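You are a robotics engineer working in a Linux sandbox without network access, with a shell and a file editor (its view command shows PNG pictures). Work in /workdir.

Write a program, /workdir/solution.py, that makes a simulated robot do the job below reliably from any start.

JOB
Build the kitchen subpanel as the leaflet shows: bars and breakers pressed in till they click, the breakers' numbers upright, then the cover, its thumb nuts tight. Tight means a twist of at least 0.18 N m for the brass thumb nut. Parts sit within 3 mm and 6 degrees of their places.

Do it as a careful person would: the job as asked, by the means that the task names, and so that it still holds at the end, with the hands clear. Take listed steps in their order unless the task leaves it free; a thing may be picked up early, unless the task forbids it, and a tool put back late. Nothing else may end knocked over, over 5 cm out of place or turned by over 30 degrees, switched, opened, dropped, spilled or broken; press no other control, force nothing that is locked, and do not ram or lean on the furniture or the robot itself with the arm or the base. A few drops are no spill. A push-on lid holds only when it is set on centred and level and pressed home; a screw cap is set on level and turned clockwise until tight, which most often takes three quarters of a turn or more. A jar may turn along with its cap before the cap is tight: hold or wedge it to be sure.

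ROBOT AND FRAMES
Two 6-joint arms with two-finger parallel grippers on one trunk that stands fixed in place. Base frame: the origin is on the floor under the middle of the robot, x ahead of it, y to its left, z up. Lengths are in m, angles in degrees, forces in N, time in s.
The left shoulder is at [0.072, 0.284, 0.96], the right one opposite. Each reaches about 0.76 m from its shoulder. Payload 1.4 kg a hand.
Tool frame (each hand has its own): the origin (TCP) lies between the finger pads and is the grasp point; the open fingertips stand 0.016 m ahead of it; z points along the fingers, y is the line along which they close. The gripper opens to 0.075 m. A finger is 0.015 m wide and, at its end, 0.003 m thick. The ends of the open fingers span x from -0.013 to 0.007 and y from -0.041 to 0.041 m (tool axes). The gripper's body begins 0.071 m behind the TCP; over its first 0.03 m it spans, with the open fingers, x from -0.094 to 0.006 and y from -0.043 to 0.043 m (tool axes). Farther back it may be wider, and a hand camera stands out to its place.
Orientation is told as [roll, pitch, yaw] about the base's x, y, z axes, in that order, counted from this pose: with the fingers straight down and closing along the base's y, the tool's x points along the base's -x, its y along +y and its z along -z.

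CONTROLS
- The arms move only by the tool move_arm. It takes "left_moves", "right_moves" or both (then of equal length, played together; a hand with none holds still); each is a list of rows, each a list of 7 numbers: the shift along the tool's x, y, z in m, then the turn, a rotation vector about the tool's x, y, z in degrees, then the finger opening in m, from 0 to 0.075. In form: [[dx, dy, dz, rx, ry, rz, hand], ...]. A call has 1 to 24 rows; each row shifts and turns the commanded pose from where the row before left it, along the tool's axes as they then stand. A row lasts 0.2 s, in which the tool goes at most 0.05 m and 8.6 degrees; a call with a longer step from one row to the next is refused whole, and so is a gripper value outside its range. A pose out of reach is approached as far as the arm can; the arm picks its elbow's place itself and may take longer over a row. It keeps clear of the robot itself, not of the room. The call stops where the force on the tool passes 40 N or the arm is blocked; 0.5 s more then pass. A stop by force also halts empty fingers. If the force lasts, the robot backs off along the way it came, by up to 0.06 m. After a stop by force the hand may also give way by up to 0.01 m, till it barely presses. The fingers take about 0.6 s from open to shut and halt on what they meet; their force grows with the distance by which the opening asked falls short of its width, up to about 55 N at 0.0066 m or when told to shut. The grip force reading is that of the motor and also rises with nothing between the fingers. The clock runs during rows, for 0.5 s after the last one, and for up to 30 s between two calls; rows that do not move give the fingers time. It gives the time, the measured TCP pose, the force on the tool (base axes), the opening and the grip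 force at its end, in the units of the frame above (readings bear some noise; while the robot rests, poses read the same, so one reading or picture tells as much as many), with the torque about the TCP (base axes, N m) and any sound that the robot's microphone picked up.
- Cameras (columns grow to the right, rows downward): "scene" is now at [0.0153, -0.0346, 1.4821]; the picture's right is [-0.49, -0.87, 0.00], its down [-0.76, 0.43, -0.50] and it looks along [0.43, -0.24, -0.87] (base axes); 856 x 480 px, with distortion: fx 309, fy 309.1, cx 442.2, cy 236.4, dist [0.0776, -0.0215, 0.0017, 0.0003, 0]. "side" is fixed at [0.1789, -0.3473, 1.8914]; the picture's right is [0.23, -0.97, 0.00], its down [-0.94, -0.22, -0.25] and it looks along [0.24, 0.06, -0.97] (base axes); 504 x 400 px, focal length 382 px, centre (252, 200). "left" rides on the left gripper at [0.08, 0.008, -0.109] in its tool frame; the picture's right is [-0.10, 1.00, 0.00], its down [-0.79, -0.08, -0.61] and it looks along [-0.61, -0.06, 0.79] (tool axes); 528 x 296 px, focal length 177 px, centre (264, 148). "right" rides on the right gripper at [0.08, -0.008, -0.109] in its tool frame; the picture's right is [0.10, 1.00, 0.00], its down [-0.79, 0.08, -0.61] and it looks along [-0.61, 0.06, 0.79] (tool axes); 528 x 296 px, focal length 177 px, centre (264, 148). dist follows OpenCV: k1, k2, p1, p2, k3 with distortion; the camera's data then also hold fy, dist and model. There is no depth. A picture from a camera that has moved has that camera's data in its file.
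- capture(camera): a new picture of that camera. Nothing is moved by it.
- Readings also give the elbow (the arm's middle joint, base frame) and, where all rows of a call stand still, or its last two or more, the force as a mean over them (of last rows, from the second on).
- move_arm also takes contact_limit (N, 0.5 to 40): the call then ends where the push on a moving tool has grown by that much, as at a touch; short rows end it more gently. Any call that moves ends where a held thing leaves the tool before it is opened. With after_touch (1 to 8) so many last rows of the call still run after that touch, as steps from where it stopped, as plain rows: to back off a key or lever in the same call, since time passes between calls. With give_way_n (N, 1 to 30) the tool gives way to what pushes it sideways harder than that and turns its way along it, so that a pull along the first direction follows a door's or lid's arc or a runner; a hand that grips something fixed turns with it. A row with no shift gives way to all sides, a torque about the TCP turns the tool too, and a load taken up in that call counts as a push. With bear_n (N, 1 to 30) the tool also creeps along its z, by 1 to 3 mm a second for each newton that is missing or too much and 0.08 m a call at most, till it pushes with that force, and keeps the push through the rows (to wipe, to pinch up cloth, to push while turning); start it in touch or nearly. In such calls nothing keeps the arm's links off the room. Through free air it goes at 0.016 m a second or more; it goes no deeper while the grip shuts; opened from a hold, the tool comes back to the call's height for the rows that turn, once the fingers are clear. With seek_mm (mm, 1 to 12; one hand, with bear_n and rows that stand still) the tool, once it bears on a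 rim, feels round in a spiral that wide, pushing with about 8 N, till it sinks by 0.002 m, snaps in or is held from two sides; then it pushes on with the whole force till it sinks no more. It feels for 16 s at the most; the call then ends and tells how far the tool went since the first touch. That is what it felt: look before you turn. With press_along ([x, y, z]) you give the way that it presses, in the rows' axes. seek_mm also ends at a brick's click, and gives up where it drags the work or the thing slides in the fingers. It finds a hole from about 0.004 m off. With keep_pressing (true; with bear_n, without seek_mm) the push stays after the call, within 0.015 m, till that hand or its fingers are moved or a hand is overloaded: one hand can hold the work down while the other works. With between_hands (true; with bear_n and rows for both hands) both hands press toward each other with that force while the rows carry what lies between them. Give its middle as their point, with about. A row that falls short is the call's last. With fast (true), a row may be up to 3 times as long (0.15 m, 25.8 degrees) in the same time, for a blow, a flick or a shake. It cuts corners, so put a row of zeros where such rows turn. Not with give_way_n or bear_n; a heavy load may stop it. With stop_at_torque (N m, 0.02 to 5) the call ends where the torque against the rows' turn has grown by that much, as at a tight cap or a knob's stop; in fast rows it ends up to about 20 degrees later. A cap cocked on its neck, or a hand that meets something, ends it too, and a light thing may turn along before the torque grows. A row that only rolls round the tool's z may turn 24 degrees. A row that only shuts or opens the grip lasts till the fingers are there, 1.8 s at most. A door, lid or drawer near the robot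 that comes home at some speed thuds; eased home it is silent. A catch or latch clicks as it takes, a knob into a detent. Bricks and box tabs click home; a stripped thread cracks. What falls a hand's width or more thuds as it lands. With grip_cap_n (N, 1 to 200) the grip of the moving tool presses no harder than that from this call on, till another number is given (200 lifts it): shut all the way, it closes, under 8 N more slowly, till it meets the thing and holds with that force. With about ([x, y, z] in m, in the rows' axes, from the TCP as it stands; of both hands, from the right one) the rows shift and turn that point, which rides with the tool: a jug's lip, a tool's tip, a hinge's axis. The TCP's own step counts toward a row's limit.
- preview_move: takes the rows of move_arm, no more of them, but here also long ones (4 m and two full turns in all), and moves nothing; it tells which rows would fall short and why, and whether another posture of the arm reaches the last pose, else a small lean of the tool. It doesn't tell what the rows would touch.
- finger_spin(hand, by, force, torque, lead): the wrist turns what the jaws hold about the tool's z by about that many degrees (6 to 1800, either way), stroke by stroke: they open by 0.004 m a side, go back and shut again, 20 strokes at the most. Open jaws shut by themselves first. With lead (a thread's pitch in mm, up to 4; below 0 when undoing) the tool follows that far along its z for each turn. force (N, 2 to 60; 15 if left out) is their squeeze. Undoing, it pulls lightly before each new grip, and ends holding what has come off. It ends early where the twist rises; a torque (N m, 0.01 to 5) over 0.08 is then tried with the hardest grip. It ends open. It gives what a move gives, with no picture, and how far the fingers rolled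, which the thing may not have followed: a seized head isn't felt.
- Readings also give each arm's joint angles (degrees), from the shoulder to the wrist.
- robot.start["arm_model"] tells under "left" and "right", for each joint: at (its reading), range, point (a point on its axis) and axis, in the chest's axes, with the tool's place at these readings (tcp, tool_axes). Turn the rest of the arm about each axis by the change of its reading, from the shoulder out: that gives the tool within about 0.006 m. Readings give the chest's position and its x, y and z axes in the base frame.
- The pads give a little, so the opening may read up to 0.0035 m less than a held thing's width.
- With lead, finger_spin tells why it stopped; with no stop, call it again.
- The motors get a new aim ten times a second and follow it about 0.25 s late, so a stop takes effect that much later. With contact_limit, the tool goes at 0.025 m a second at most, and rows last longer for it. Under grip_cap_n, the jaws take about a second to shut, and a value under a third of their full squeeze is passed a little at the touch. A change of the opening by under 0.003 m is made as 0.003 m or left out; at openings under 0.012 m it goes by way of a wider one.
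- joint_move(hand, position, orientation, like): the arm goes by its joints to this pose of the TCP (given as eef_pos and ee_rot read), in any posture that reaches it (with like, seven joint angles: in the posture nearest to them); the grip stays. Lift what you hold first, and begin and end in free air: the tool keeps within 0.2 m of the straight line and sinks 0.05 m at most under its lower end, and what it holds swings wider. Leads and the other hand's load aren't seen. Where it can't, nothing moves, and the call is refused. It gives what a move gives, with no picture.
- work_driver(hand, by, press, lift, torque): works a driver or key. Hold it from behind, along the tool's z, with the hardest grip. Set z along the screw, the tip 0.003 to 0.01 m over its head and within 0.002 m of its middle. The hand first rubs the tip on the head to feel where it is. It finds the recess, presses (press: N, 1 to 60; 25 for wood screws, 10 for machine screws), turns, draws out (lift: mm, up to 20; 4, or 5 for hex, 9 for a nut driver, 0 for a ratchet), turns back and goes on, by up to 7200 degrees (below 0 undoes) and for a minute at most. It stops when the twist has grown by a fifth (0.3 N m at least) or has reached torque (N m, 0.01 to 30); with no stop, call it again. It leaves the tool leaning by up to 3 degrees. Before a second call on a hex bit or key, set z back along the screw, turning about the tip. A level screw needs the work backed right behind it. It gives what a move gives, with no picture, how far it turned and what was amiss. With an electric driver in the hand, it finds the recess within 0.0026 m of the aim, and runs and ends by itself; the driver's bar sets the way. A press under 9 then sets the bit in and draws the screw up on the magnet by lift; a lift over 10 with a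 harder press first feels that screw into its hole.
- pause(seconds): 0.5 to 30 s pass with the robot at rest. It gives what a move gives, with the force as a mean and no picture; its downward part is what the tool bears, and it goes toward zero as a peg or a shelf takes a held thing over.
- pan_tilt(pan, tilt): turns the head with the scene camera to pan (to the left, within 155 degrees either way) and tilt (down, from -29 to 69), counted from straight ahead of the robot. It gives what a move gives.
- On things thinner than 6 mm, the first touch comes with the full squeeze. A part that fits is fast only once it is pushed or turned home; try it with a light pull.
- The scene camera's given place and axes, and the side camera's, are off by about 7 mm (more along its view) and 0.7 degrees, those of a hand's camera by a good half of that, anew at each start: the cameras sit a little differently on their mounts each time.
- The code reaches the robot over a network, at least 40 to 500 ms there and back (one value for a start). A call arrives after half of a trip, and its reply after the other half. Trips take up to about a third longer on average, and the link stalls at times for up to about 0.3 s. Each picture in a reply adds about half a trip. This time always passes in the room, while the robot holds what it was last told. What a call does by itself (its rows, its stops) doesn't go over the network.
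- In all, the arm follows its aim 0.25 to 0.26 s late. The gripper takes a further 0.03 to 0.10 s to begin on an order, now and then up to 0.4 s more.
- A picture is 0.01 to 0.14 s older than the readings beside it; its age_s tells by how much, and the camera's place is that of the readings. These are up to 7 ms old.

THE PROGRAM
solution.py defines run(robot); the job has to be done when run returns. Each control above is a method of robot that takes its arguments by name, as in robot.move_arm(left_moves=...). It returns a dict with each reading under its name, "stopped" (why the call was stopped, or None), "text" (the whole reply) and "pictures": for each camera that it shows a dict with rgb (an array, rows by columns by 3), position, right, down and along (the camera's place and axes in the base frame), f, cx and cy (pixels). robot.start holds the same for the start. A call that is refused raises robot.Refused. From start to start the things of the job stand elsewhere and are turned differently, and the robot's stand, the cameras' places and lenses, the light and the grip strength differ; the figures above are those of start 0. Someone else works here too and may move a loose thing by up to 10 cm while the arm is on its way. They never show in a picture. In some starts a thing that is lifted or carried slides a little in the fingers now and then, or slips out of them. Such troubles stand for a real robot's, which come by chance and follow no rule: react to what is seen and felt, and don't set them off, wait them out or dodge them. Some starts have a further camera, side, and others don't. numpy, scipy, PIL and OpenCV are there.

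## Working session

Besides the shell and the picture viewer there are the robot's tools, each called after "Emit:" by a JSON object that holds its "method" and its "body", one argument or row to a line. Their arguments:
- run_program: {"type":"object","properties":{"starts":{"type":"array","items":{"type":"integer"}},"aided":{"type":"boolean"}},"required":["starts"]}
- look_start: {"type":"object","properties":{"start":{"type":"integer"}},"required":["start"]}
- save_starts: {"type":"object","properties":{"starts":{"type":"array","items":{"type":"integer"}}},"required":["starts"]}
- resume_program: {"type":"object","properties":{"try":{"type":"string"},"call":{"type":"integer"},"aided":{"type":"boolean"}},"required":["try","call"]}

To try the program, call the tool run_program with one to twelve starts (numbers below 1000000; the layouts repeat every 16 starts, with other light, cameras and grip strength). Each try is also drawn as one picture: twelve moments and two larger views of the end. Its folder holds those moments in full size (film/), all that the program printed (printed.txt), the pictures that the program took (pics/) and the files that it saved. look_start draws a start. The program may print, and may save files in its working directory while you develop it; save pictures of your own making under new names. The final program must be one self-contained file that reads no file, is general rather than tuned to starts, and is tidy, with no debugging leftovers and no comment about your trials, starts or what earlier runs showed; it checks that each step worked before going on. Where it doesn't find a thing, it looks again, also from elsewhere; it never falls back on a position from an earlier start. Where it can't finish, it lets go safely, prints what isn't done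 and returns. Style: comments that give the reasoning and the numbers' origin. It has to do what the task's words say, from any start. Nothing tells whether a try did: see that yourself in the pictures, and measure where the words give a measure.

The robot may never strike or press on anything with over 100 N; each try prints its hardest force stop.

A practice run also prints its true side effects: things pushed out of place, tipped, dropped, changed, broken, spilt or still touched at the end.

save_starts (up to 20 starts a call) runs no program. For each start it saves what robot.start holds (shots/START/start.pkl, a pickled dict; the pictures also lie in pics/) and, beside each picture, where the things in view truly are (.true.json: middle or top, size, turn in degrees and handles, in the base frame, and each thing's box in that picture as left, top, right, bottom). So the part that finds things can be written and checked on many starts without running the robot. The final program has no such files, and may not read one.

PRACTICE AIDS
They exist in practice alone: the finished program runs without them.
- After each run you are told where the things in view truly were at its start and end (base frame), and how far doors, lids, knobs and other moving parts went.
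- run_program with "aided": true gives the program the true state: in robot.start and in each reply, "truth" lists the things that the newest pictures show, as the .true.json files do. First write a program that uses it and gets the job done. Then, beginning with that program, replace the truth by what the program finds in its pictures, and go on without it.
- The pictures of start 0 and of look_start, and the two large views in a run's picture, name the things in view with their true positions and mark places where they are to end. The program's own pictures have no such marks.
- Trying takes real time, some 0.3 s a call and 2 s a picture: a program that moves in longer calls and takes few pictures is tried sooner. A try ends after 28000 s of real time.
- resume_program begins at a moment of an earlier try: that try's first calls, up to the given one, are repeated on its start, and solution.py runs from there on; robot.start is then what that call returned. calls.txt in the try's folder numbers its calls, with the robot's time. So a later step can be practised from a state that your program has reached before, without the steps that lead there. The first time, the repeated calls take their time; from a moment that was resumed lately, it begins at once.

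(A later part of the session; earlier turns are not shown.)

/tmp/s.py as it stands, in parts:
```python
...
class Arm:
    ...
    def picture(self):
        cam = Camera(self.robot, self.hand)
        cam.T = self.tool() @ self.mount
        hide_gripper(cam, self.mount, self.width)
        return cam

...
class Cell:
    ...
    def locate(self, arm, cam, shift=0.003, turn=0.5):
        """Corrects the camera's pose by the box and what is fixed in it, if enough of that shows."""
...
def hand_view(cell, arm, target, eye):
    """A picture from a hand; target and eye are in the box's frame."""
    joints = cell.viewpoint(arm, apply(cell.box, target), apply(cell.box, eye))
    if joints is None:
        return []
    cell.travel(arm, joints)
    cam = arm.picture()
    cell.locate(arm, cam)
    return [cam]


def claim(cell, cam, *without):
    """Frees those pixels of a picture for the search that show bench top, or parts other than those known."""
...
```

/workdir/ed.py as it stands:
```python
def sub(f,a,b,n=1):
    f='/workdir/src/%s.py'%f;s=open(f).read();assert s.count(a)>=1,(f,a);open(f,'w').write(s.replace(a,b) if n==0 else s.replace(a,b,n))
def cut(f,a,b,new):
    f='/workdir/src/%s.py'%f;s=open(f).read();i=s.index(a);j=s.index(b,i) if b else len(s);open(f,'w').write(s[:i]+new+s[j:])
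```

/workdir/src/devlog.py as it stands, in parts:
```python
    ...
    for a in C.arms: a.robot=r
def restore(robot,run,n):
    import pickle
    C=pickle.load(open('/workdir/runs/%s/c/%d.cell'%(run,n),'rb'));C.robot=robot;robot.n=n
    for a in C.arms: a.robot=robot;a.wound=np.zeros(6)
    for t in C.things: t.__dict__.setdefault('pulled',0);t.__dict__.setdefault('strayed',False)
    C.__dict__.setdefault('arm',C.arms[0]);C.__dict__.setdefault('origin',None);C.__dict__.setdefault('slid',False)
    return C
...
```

View /workdir/v/a.png

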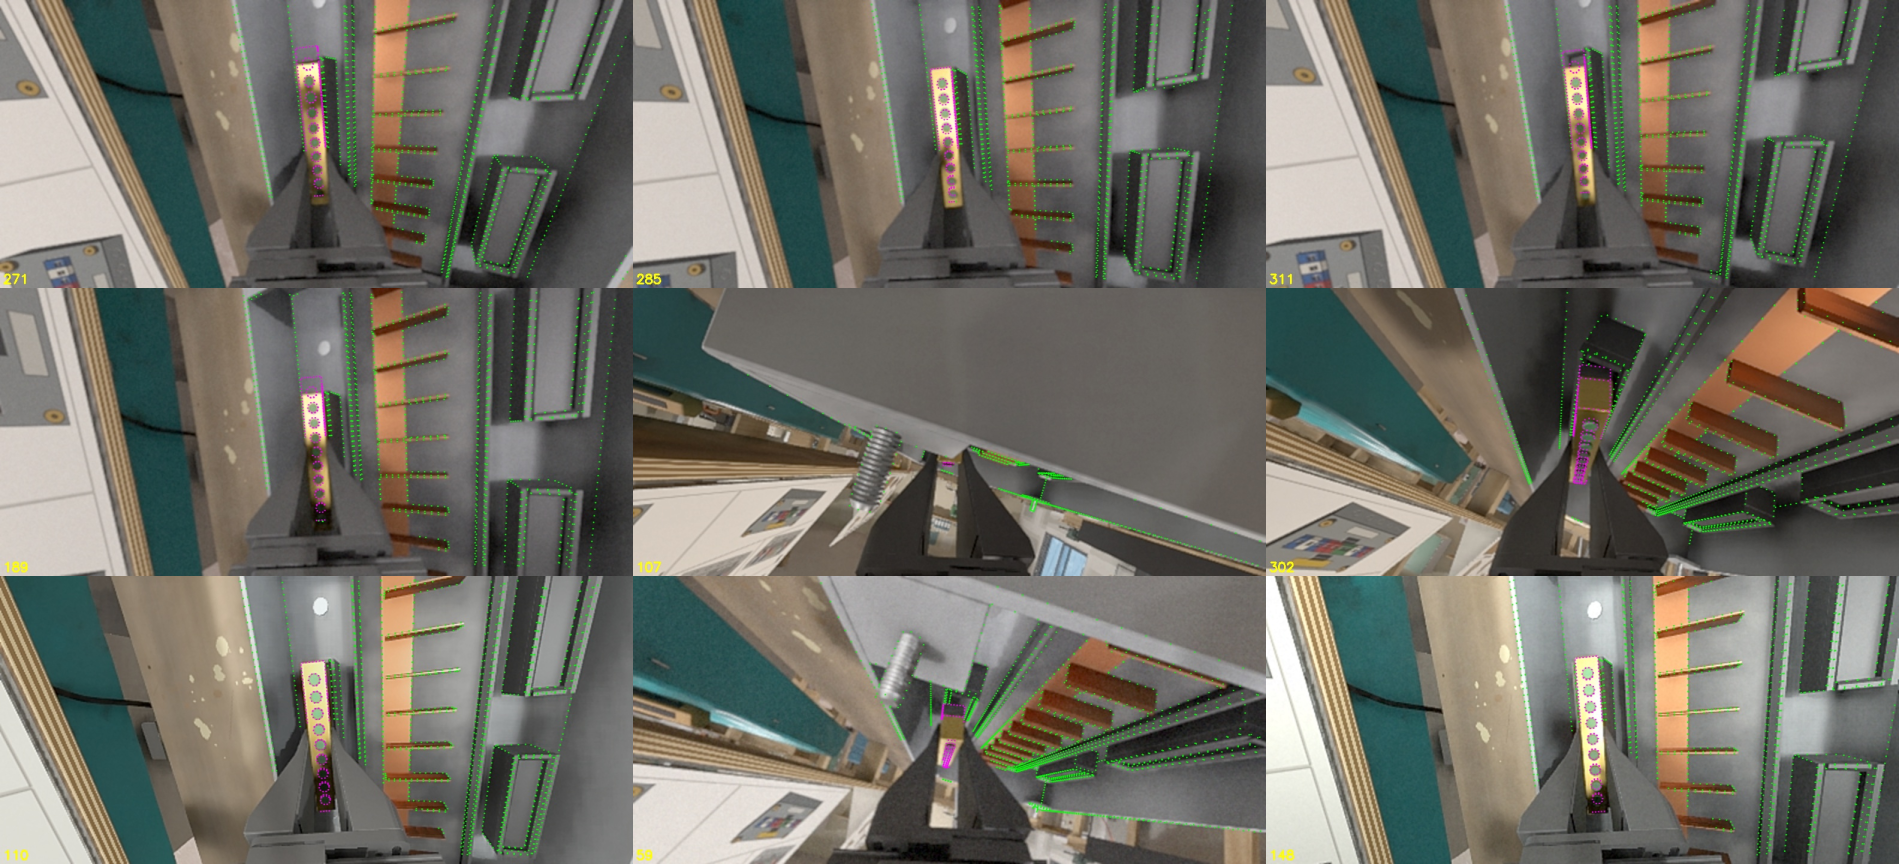

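```bash
cd /workdir; cat mkheld2.py; ls -la runs/040_start*/log.pk; grep -c watch runs/040_start*/notes.txt
```

```text
import sys,os,re,pickle,glob,io
os.environ['OPENBLAS_NUM_THREADS']='1'
sys.path[:0]=['/workdir/src_v5']
import work,search,devlog
from work import *
cv2.setNumThreads(1)
for m in (work,search,devlog): m.note=lambda *a,**k:None
class Out(Exception): pass
class Rep:
    def __init__(s,T,n): s.T=T;s.n=n
    def __getattr__(s,name):
        def call(**kw):
            e=s.T.get(s.n+1)
            if e is None or e['call']!=name: raise Out()
            s.n+=1
            return dict(pictures={e['cam']:e['pic']}) if name=='capture' else e['r']
        return call
def tape(run):
    f=open(run+'/log.pk','rb');out={}
    while True:
        try: e=pickle.load(f);out[e['n']]=e
        except Exception: return out
old=work.refit_held
for run in sys.argv[1:]:
    T=tape(run);L=[l.split() for l in open(run+'/notes.txt') if l[0].isdigit()];failed=0;out=[]
    for i,w in enumerate(L):
        failed+='FAILED' in w
        if w[2]!='saved' or w[3]=='end': continue
        seg=[]
        for v in L[i+1:]:
            if v[2]=='saved': break
            seg.append(v[2])
        if 'watch' not in seg or 'gripped' not in seg: continue
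        n=int(w[0]);C=pickle.load(open(f'{run}/c/{n}.cell','rb'))
        if C.held: continue
        C.robot=R=Rep(T,n)
        for a in C.arms: a.robot=R
        name,S=LEAFLET[failed+sum(t.home for t in C.things)];pics=[]
        def spy(cell,arm,cam):
            cell.robot=None
            for a in cell.arms: a.robot=None
            pics.append((pickle.dumps(cell),T[R.n]));cell.robot=R
            for a in cell.arms: a.robot=R
            if len(pics)>=6: raise Out()
            return old(cell,arm,cam)
        work.refit_held=spy
        try: choose(C,name,C.box@S)()
        except (Out,Setback,TypeError): pass
        if pics: out.append(pics)
    pickle.dump(out,open('data/held_%s.pk'%run[-2:],'wb'));print(run,len(out),flush=True)
-rw-r--r-- 1 agent agent 98834705 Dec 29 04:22 runs/040_start17/log.pk
-rw-r--r-- 1 agent agent 18997125 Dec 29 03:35 runs/040_start18/log.pk
-rw-r--r-- 1 agent agent 43293536 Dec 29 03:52 runs/040_start20/log.pk
-rw-r--r-- 1 agent agent 70397218 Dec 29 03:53 runs/040_start23/log.pk
-rw-r--r-- 1 agent agent 44237124 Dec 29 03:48 runs/040_start28/log.pk
-rw-r--r-- 1 agent agent 27683801 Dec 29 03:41 runs/040_start29/log.pk
-rw-r--r-- 1 agent agent 57395505 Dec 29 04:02 runs/040_start30/log.pk
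-rw-r--r-- 1 agent agent 53412114 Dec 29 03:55 runs/040_start31/log.pk
runs/040_start17/notes.txt:131
runs/040_start18/notes.txt:16
runs/040_start20/notes.txt:56
runs/040_start23/notes.txt:21
runs/040_start28/notes.txt:46
runs/040_start29/notes.txt:16
runs/040_start30/notes.txt:83
runs/040_start31/notes.txt:66
```

```bash
cd /workdir; rm -rf src_v7; cp -r src src_v7; sed "s#src_v5#src_v7#; s/len(pics)>=6/len(pics)>=4/; s#data/held_%s.pk#data/h40_%s.pk#" mkheld2.py > mkheld4.py; time (python mkheld4.py runs/040_start{17,18,20,23} & python mkheld4.py runs/040_start{28,29,30,31}; wait); ls -la data/h40*
python - <<'E'
from ed import *
cut('devlog','def restore(','def restore(','''def snap(C,tag):
    import pickle
    r=C.robot
    if D.robot is None: return
    C.robot=None
    for a in C.arms: a.robot=None
    with open('snap.pk','ab') as f: pickle.dump((r.n,tag,pickle.dumps(C)),f)
    C.robot=r
    for a in C.arms: a.robot=r
''')
sub('work','''    cam = arm.picture()
    share = refit_held''','''    cam = arm.picture()
    snap(cell, "watch")  #dev
    share = refit_held''')
sub('work','''    cam = arm.picture()
    located =''','''    cam = arm.picture()
    snap(cell, ("close", cell.things.index(thing)))  #dev
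    located =''')
sub('work','''    cam = arm.picture()
    cell.locate(arm, cam)
    claim(cell, cam, thing)''','''    cam = arm.picture()
    snap(cell, ("press", cell.things.index(thing)))  #dev
    cell.locate(arm, cam)
    claim(cell, cam, thing)''')
E
```

```text
examine ground bar [0.79 0.79 0.79 0.47] [0.69 0.69 0.69 0.52] [1460] 0 True [0 -0 0 -0 0 0]
examine ground bar [1.19 1.19 1.18 0.59] [0.75 0.75 0.75 0.65] [2824] 1 True [0 0 0 0 0 180]
examine ground bar [1.23 1.22 1.23 0.85] [0.65 0.66 0.66 0.49] [420] 1 True [-0 0 1 0 0 180]
examine ground bar [1.18 1.19 1.19 -0.13] [0.39 0.39 0.40 0.16] [436] 2 True [-2 0 0 -1 0 -180]
examine ground bar [1.42] [0.48] [1439] 0 True [-3 0 1 0 -1 -0]
examine ground bar [1.25] [0.72] [1466] 0 True [-0 2 0 -0 4 0]
examine red breaker [1.08 1.08] [0.39 0.39] [1891] 0 True [-0 0 13 -0 0 -0]
examine ground bar [1.46] [0.62] [1389] 0 True [1 0 2 0 -0 0]
examine red breaker [1.06 1.06] [0.40 0.40] [1816] 1 True [-2 0 2 -1 -0 180]
examine ground bar [1.20 1.20 1.23 1.24] [0.61 0.62 0.62 0.61] [400] 2 True [-1 0 1 -0 -2 -0]
examine ground bar [1.35 1.33 1.35 1.31] [0.43 0.49 0.44 0.50] [813] 1 True [-1 0 -2 2 0 -180]
examine red breaker [0.75 0.75 1.45 1.44 1.44 1.44 1.44 1.45] [0.23 0.23 0.72 0.71 0.72 0.71 0.71 0.72] [2900] 7 True [-2 0 -15 0 0 -180]
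examine ground bar [1.24 1.23 1.23 0.52] [0.66 0.66 0.65 0.35] [396] 0 True [0 0 0 -0 0 -0]
examine ground bar [0.96 0.22 0.97 0.21] [0.71 0.37 0.70 0.36] [785] 2 True [2 9 0 0 0 -1]
examine ground bar [0.83 0.83 0.78 0.58] [0.57 0.57 0.39 0.14] [942] 0 True [-5 0 -2 0 -1 0]
examine ground bar [1.24 0.51 0.54 0.50] [0.74 0.48 0.42 0.49] [1523] 0 True [-2 1 0 0 0 1]
examine ground bar [1.50 1.44 0.71 0.06] [0.90 0.75 0.47 0.36] [1507] 0 True [-0 0 -3 0 -1 0]
examine ground bar [1.19 0.49 0.52 0.52] [0.67 0.49 0.43 0.43] [1502] 0 True [1 -3 0 0 0 0]
examine neutral bar [1.40 0.44 1.40 1.40] [0.91 0.30 0.91 0.91] [1000] 2 True [0 -0 0 0 0 180]
examine ground bar [0.64 0.29 0.97 0.97] [0.62 0.38 0.69 0.68] [781] 2 True [-2 -10 0 -0 -0 -179]
examine ground bar [0.97 0.23 0.27 0.30] [0.73 0.37 0.39 0.38] [858] 0 True [1 4 0 0 0 0]
examine neutral bar [0.66 0.67 0.67 0.67] [0.74 0.74 0.74 0.74] [2017] 3 True [0 0 1 0 -0 -180]
examine ground bar [1.18 1.19 0.41 0.45] [0.67 0.68 0.39 0.47] [2188] 1 True [-1 6 0 -0 -0 -180]
examine neutral bar [0.92 0.44 0.22 -0.07] [0.86 0.64 0.43 0.32] [987] 0 True [-1 -2 0 0 0 1]
runs/040_start28 10
examine ground bar [1.14 0.39 1.15 1.15] [0.53 0.38 0.52 0.53] [2212] 3 True [0 -3 0 -0 -0 -180]
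examine ground bar [1.67 1.67 0.30 0.32] [0.95 0.95 0.31 0.33] [1286] 1 True [-2 -0 0 0 0 0]
examine ground bar [1.04 0.49 0.43 0.49] [0.67 0.46 0.45 0.46] [1032] 0 True [1 -6 0 0 0 0]
examine neutral bar [-0.25] [0.87] [2267] 0 True [1 0 0 0 0 0]
examine ground bar [1.09 0.48 0.44 0.48] [0.74 0.45 0.44 0.46] [1129] 0 True [-0 1 0 0 0 -0]
examine neutral bar [1.35 1.35 1.35 0.47] [0.87 0.87 0.87 0.29] [969] 2 True [-2 2 0 0 0 -1]
examine ground bar [1.09 1.20 0.46 1.31] [0.56 0.60 0.32 0.56] [2323] 3 True [-0 -2 0 0 0 -0]
examine neutral bar [0.89 0.89 0.56 0.41] [0.80 0.80 0.39 0.53] [1308] 1 True [0 -0 1 -0 0 -180]
examine neutral bar [0.59 0.08 0.59 0.33] [0.80 0.54 0.80 0.37] [1506] 2 True [0 -2 -0 -0 -0 0]
examine neutral bar [-0.07 -0.08 -0.08 -0.03] [0.58 0.63 0.63 0.53] [1190] 2 True [2 0 -7 -7 0 -180]
examine neutral bar [0.82 0.82 0.82 0.47] [0.73 0.73 0.73 0.50] [1108] 1 True [1 4 0 -0 -0 -179]
examine neutral bar [0.71 -0.13 0.71 0.72] [0.40 0.14 0.39 0.34] [750] 0 True [1 0 -2 0 0 -0]
runs/040_start29 6
examine ground bar [0.70 0.70 0.69 0.69] [0.54 0.54 0.54 0.54] [1235] 2 True [0 0 -0 -0 0 -180]
examine ground bar [0.92] [0.47] [1322] 0 True [2 0 1 0 -1 -0]
examine neutral bar [0.35 0.22 0.27 -0.07] [0.82 0.17 0.14 0.16] [2014] 0 True [0 1 1 -0 0 0]
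examine neutral bar [1.56 1.56 1.56 0.90] [0.85 0.85 0.85 0.73] [1753] 0 True [0 0 -4 0 0 -0]
examine ground bar [1.12] [0.68] [1376] 0 True [-1 0 -4 0 -0 0]
examine neutral bar [0.67 0.66 -0.19 -0.28] [0.48 0.46 0.19 0.21] [650] 0 True [3 0 -2 0 -1 0]
examine ground bar [1.03] [0.48] [982] 0 True [2 0 5 -0 1 -0]
examine ground bar [1.04] [0.48] [942] 0 True [-2 0 3 0 -1 -0]
runs/040_start17 20
examine ground bar [1.13 0.01 0.08 1.14] [0.74 0.46 0.40 0.74] [735] 3 True [-0 2 0 0 0 -0]
examine ground bar [0.73] [0.45] [1633] 0 True [-3 0 -6 0 -1 -0]
examine ground bar [0.88] [0.43] [1742] 0 True [0 0 3 0 -0 0]
examine neutral bar [1.20 1.20 1.20 0.41] [0.88 0.88 0.88 0.39] [902] 0 True [0 1 0 0 0 -0]
examine ground bar [0.90 0.87 0.87 0.66] [0.67 0.64 0.64 0.23] [1450] 0 True [5 0 -5 -0 0 -0]
examine neutral bar [1.89 1.89 1.89 0.75] [0.98 0.98 0.98 0.32] [913] 1 True [0 0 0 0 0 0]
examine ground bar [1.10 0.98 1.11 1.10] [0.49 0.38 0.48 0.49] [372] 0 True [-2 0 1 0 0 -0]
examine neutral bar [1.41 1.41 1.41 0.54] [0.84 0.84 0.84 0.40] [1041] 1 True [1 -2 0 0 0 0]
examine ground bar [1.08 1.08 0.89] [0.51 0.53 0.30] [393] 1 True [-2 0 2 -0 2 0]
runs/040_start18 4
examine ground bar [1.16 1.16 1.16 0.53] [0.79 0.79 0.79 0.67] [2695] 0 True [0 0 1 -0 -0 -0]
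examine ground bar [1.25 1.24 1.25] [0.65 0.61 0.65] [434] 2 True [3 0 -2 -0 -0 0]
examine neutral bar [0.11] [0.52] [1677] 0 True [-5 0 0 0 0 1]
examine ground bar [1.24 1.23 1.24 1.06] [0.65 0.62 0.47 0.55] [428] 0 True [-1 0 2 0 -1 -0]
examine neutral bar [1.15 0.56 0.42 1.14] [0.74 0.41 0.36 0.74] [904] 0 True [5 0 0 0 0 1]
examine ground bar [1.06 1.45 1.44 1.46] [0.68 0.85 0.85 0.83] [1003] 2 True [-2 0 -8 -0 -0 -180]
examine neutral bar [1.58] [0.61] [1259] 0 True [0 0 0 -0 -0 0]
examine neutral bar [0.93 0.04 0.92 0.93] [0.64 0.31 0.64 0.64] [524] 0 True [1 0 1 0 -1 -0]
examine ground bar [1.44 1.45 1.40 1.43] [0.83 0.83 0.72 0.83] [1000] 1 True [1 0 2 0 0 -180]
runs/040_start30 14
examine ground bar [0.91 0.90 0.90 0.49] [0.71 0.67 0.71 0.48] [1205] 2 True [0 -4 -1 -0 0 180]
examine ground bar [1.48] [0.78] [1447] 0 True [-0 0 3 0 -0 0]
examine ground bar [1.15 1.20 1.23 0.61] [0.57 0.56 0.59 0.24] [461] 2 True [11 0 0 -5 0 180]
examine ground bar [1.21 1.21 1.21] [0.56 0.56 0.55] [421] 0 True [0 0 -1 0 -1 0]
examine ground bar [1.09 1.37 1.38 1.28] [0.72 0.85 0.85 0.71] [746] 2 True [-0 0 -7 -0 2 0]
examine ground bar [1.54] [0.85] [1415] 0 True [1 0 -4 -0 0 -0]
examine neutral bar [0.80 0.31 0.38 0.18] [0.83 0.52 0.71 0.32] [817] 0 True [1 -2 0 0 0 1]
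examine ground bar [1.18 1.19 1.18 0.35] [0.69 0.67 0.69 0.61] [2799] 2 True [0 -0 -0 0 0 0]
examine neutral bar [-0.30] [0.63] [1132] 0 False [-18 3 0 0 0 5]
examine neutral bar [0.31 -0.01 -0.17 0.40] [0.83 0.17 0.14 0.19] [1101] 0 True [0 -2 -1 -0 0 -0]
examine ground bar [1.24 -0.14 -0.12] [0.86 0.33 0.21] [809] 0 True [1 0 -4 0 0 0]
examine neutral bar [1.14 0.41 0.25 1.15] [0.63 0.36 0.31 0.62] [551] 0 True [7 0 0 0 0 0]
examine ground bar [1.36 0.00 -0.11 0.69] [0.87 0.26 0.29 0.48] [899] 0 True [-2 0 -2 0 -1 0]
runs/040_start20 10
examine ground bar [0.58 0.58 0.58 0.58] [0.67 0.67 0.67 0.66] [1407] 0 True [0 -3 1 -1 0 0]
examine ground bar [1.43 1.11 0.01 -0.06] [0.86 0.62 0.28 0.27] [1366] 0 True [1 0 -2 -0 1 0]
examine ground bar [1.32 1.31 1.32] [0.70 0.69 0.68] [678] 0 True [1 0 -3 -0 0 0]
examine ground bar [1.47] [0.88] [1346] 0 True [-1 0 -1 0 -1 0]
examine neutral bar [1.79] [0.88] [865] 0 True [-1 -0 0 0 0 -0]
examine neutral bar [-0.19 -0.18 -0.19 -0.41] [0.69 0.68 0.22 0.45] [1528] 0 True [0 1 2 -0 0 0]
examine neutral bar [1.42 1.43 1.42 1.42] [0.82 0.82 0.82 0.83] [968] 3 True [-3 -3 0 0 0 0]
examine neutral bar [1.62 1.62 1.62 0.50] [0.90 0.90 0.90 0.32] [906] 0 True [-1 -0 0 0 0 -2]
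examine neutral bar [-0.04] [0.74] [1908] 0 True [0 -0 1 0 0 -0]
examine neutral bar [1.02] [0.78] [2370] 0 True [0 -1 -1 0 0 0]
examine neutral bar [1.06 1.06 0.21 0.25] [0.79 0.79 0.40 0.32] [995] 0 True [-1 -4 0 0 0 -0]
examine neutral bar [0.06 -0.60 -0.09] [0.52 0.18 0.28] [859] 0 True [-8 0 9 -0 1 0]
runs/040_start31 13
examine neutral bar [1.31 1.31 1.31 1.31] [0.87 0.87 0.87 0.87] [1115] 1 True [1 0 0 0 0 -2]
runs/040_start23 7
-rw-r--r-- 1 agent agent 27034712 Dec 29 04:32 data/h40_17.pk
-rw-r--r-- 1 agent agent  6335384 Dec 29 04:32 data/h40_18.pk
-rw-r--r-- 1 agent agent 15274691 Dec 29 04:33 data/h40_20.pk
-rw-r--r-- 1 agent agent  7368039 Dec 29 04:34 data/h40_23.pk
-rw-r--r-- 1 agent agent 12261289 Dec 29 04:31 data/h40_28.pk
-rw-r--r-- 1 agent agent  7345389 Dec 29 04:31 data/h40_29.pk
-rw-r--r-- 1 agent agent 18802667 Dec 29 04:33 data/h40_30.pk
-rw-r--r-- 1 agent agent 18332954 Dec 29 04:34 data/h40_31.pk
real	3m35.870s
user	6m54.982s
sys	0m4.803s
```

```bash
cd /workdir; wc -l src/*.py; cat cfg.json; cat sol_main.py; ls
```

```text
   230 src/arm.py
    45 src/cam.py
   151 src/cell.py
   157 src/colours.py
    59 src/devlog.py
   151 src/edges.py
    69 src/explore.py
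    83 src/grips.py
    59 src/hand.py
   116 src/kin.py
    64 src/lab.py
    51 src/parts.py
   243 src/plan.py
   133 src/room.py
   271 src/search.py
   126 src/shapes.py
    19 src/tap.py
   614 src/work.py
  2641 total
{"seats":[0,1,2],"stop":2}
import sys,os,pickle,traceback
os.environ['OPENBLAS_NUM_THREADS']='1'
sys.path[:0]=['/workdir/src','/workdir']
from work import *
from tap import Tap
import json
def run(robot):
    cv2.setNumThreads(1)
    cfg=json.load(open('/workdir/cfg.json'))
    D.robot=robot=Tap(robot)
    try:
        if robot.start['t']>0: C=restore(robot,*cfg['resume'])
        else:
            C=Cell(robot);begin(C)
            note('missing',[t.name for t in C.things if t.T is None])
        bad=0
        for k in cfg['seats']:
            name,S=LEAFLET[k]
            if any(t.home and np.linalg.norm((t.T-C.box@S)[:3,3])<.005 for t in C.things): continue
            if k==12 and bad: break
            if not install(C,name,C.box@S):
                note(k,name,'FAILED',loud=True);bad+=1
                if C.held: stand_down(C)
                if bad>=cfg.get('stop',1) or k==12: break
        stand_down(C);note('end',bad,loud=True)
    except Exception: note(traceback.format_exc()[-600:],loud=True)
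    save(C,'end')
__pycache__
ba0.py
boxfits.pkl
boxfits2.pkl
boxfits3.pkl
brkviews.pkl
build.py
cfg.json
data
dev.py
ed.py
ev.py
fitbox.py
fitbrk.py
h1.npy
h2.npy
heldset.py
mkdata.py
mkheld.py
mkheld2.py
mkheld3.py
mkheld4.py
mm.py
mont.py
mounts.pkl
mx.py
nn.py
o1
o2
pics
pl.py
prs.py
runs
shots
sol_drag.py
sol_main.py
sol_nut.py
sol_nut2.py
sol_press.py
sol_t.py
solution.py
src
src_v1
src_v2
src_v3
src_v4
src_v5
src_v6
src_v7
st.py
start0
t1.py
t2.py
t3.py
t_kin.py
tdet.py
theld.py
top.py
tplan.py
tpress.py
tr.py
tri.pkl
up.py
v
vdet.py
zoom.py
```

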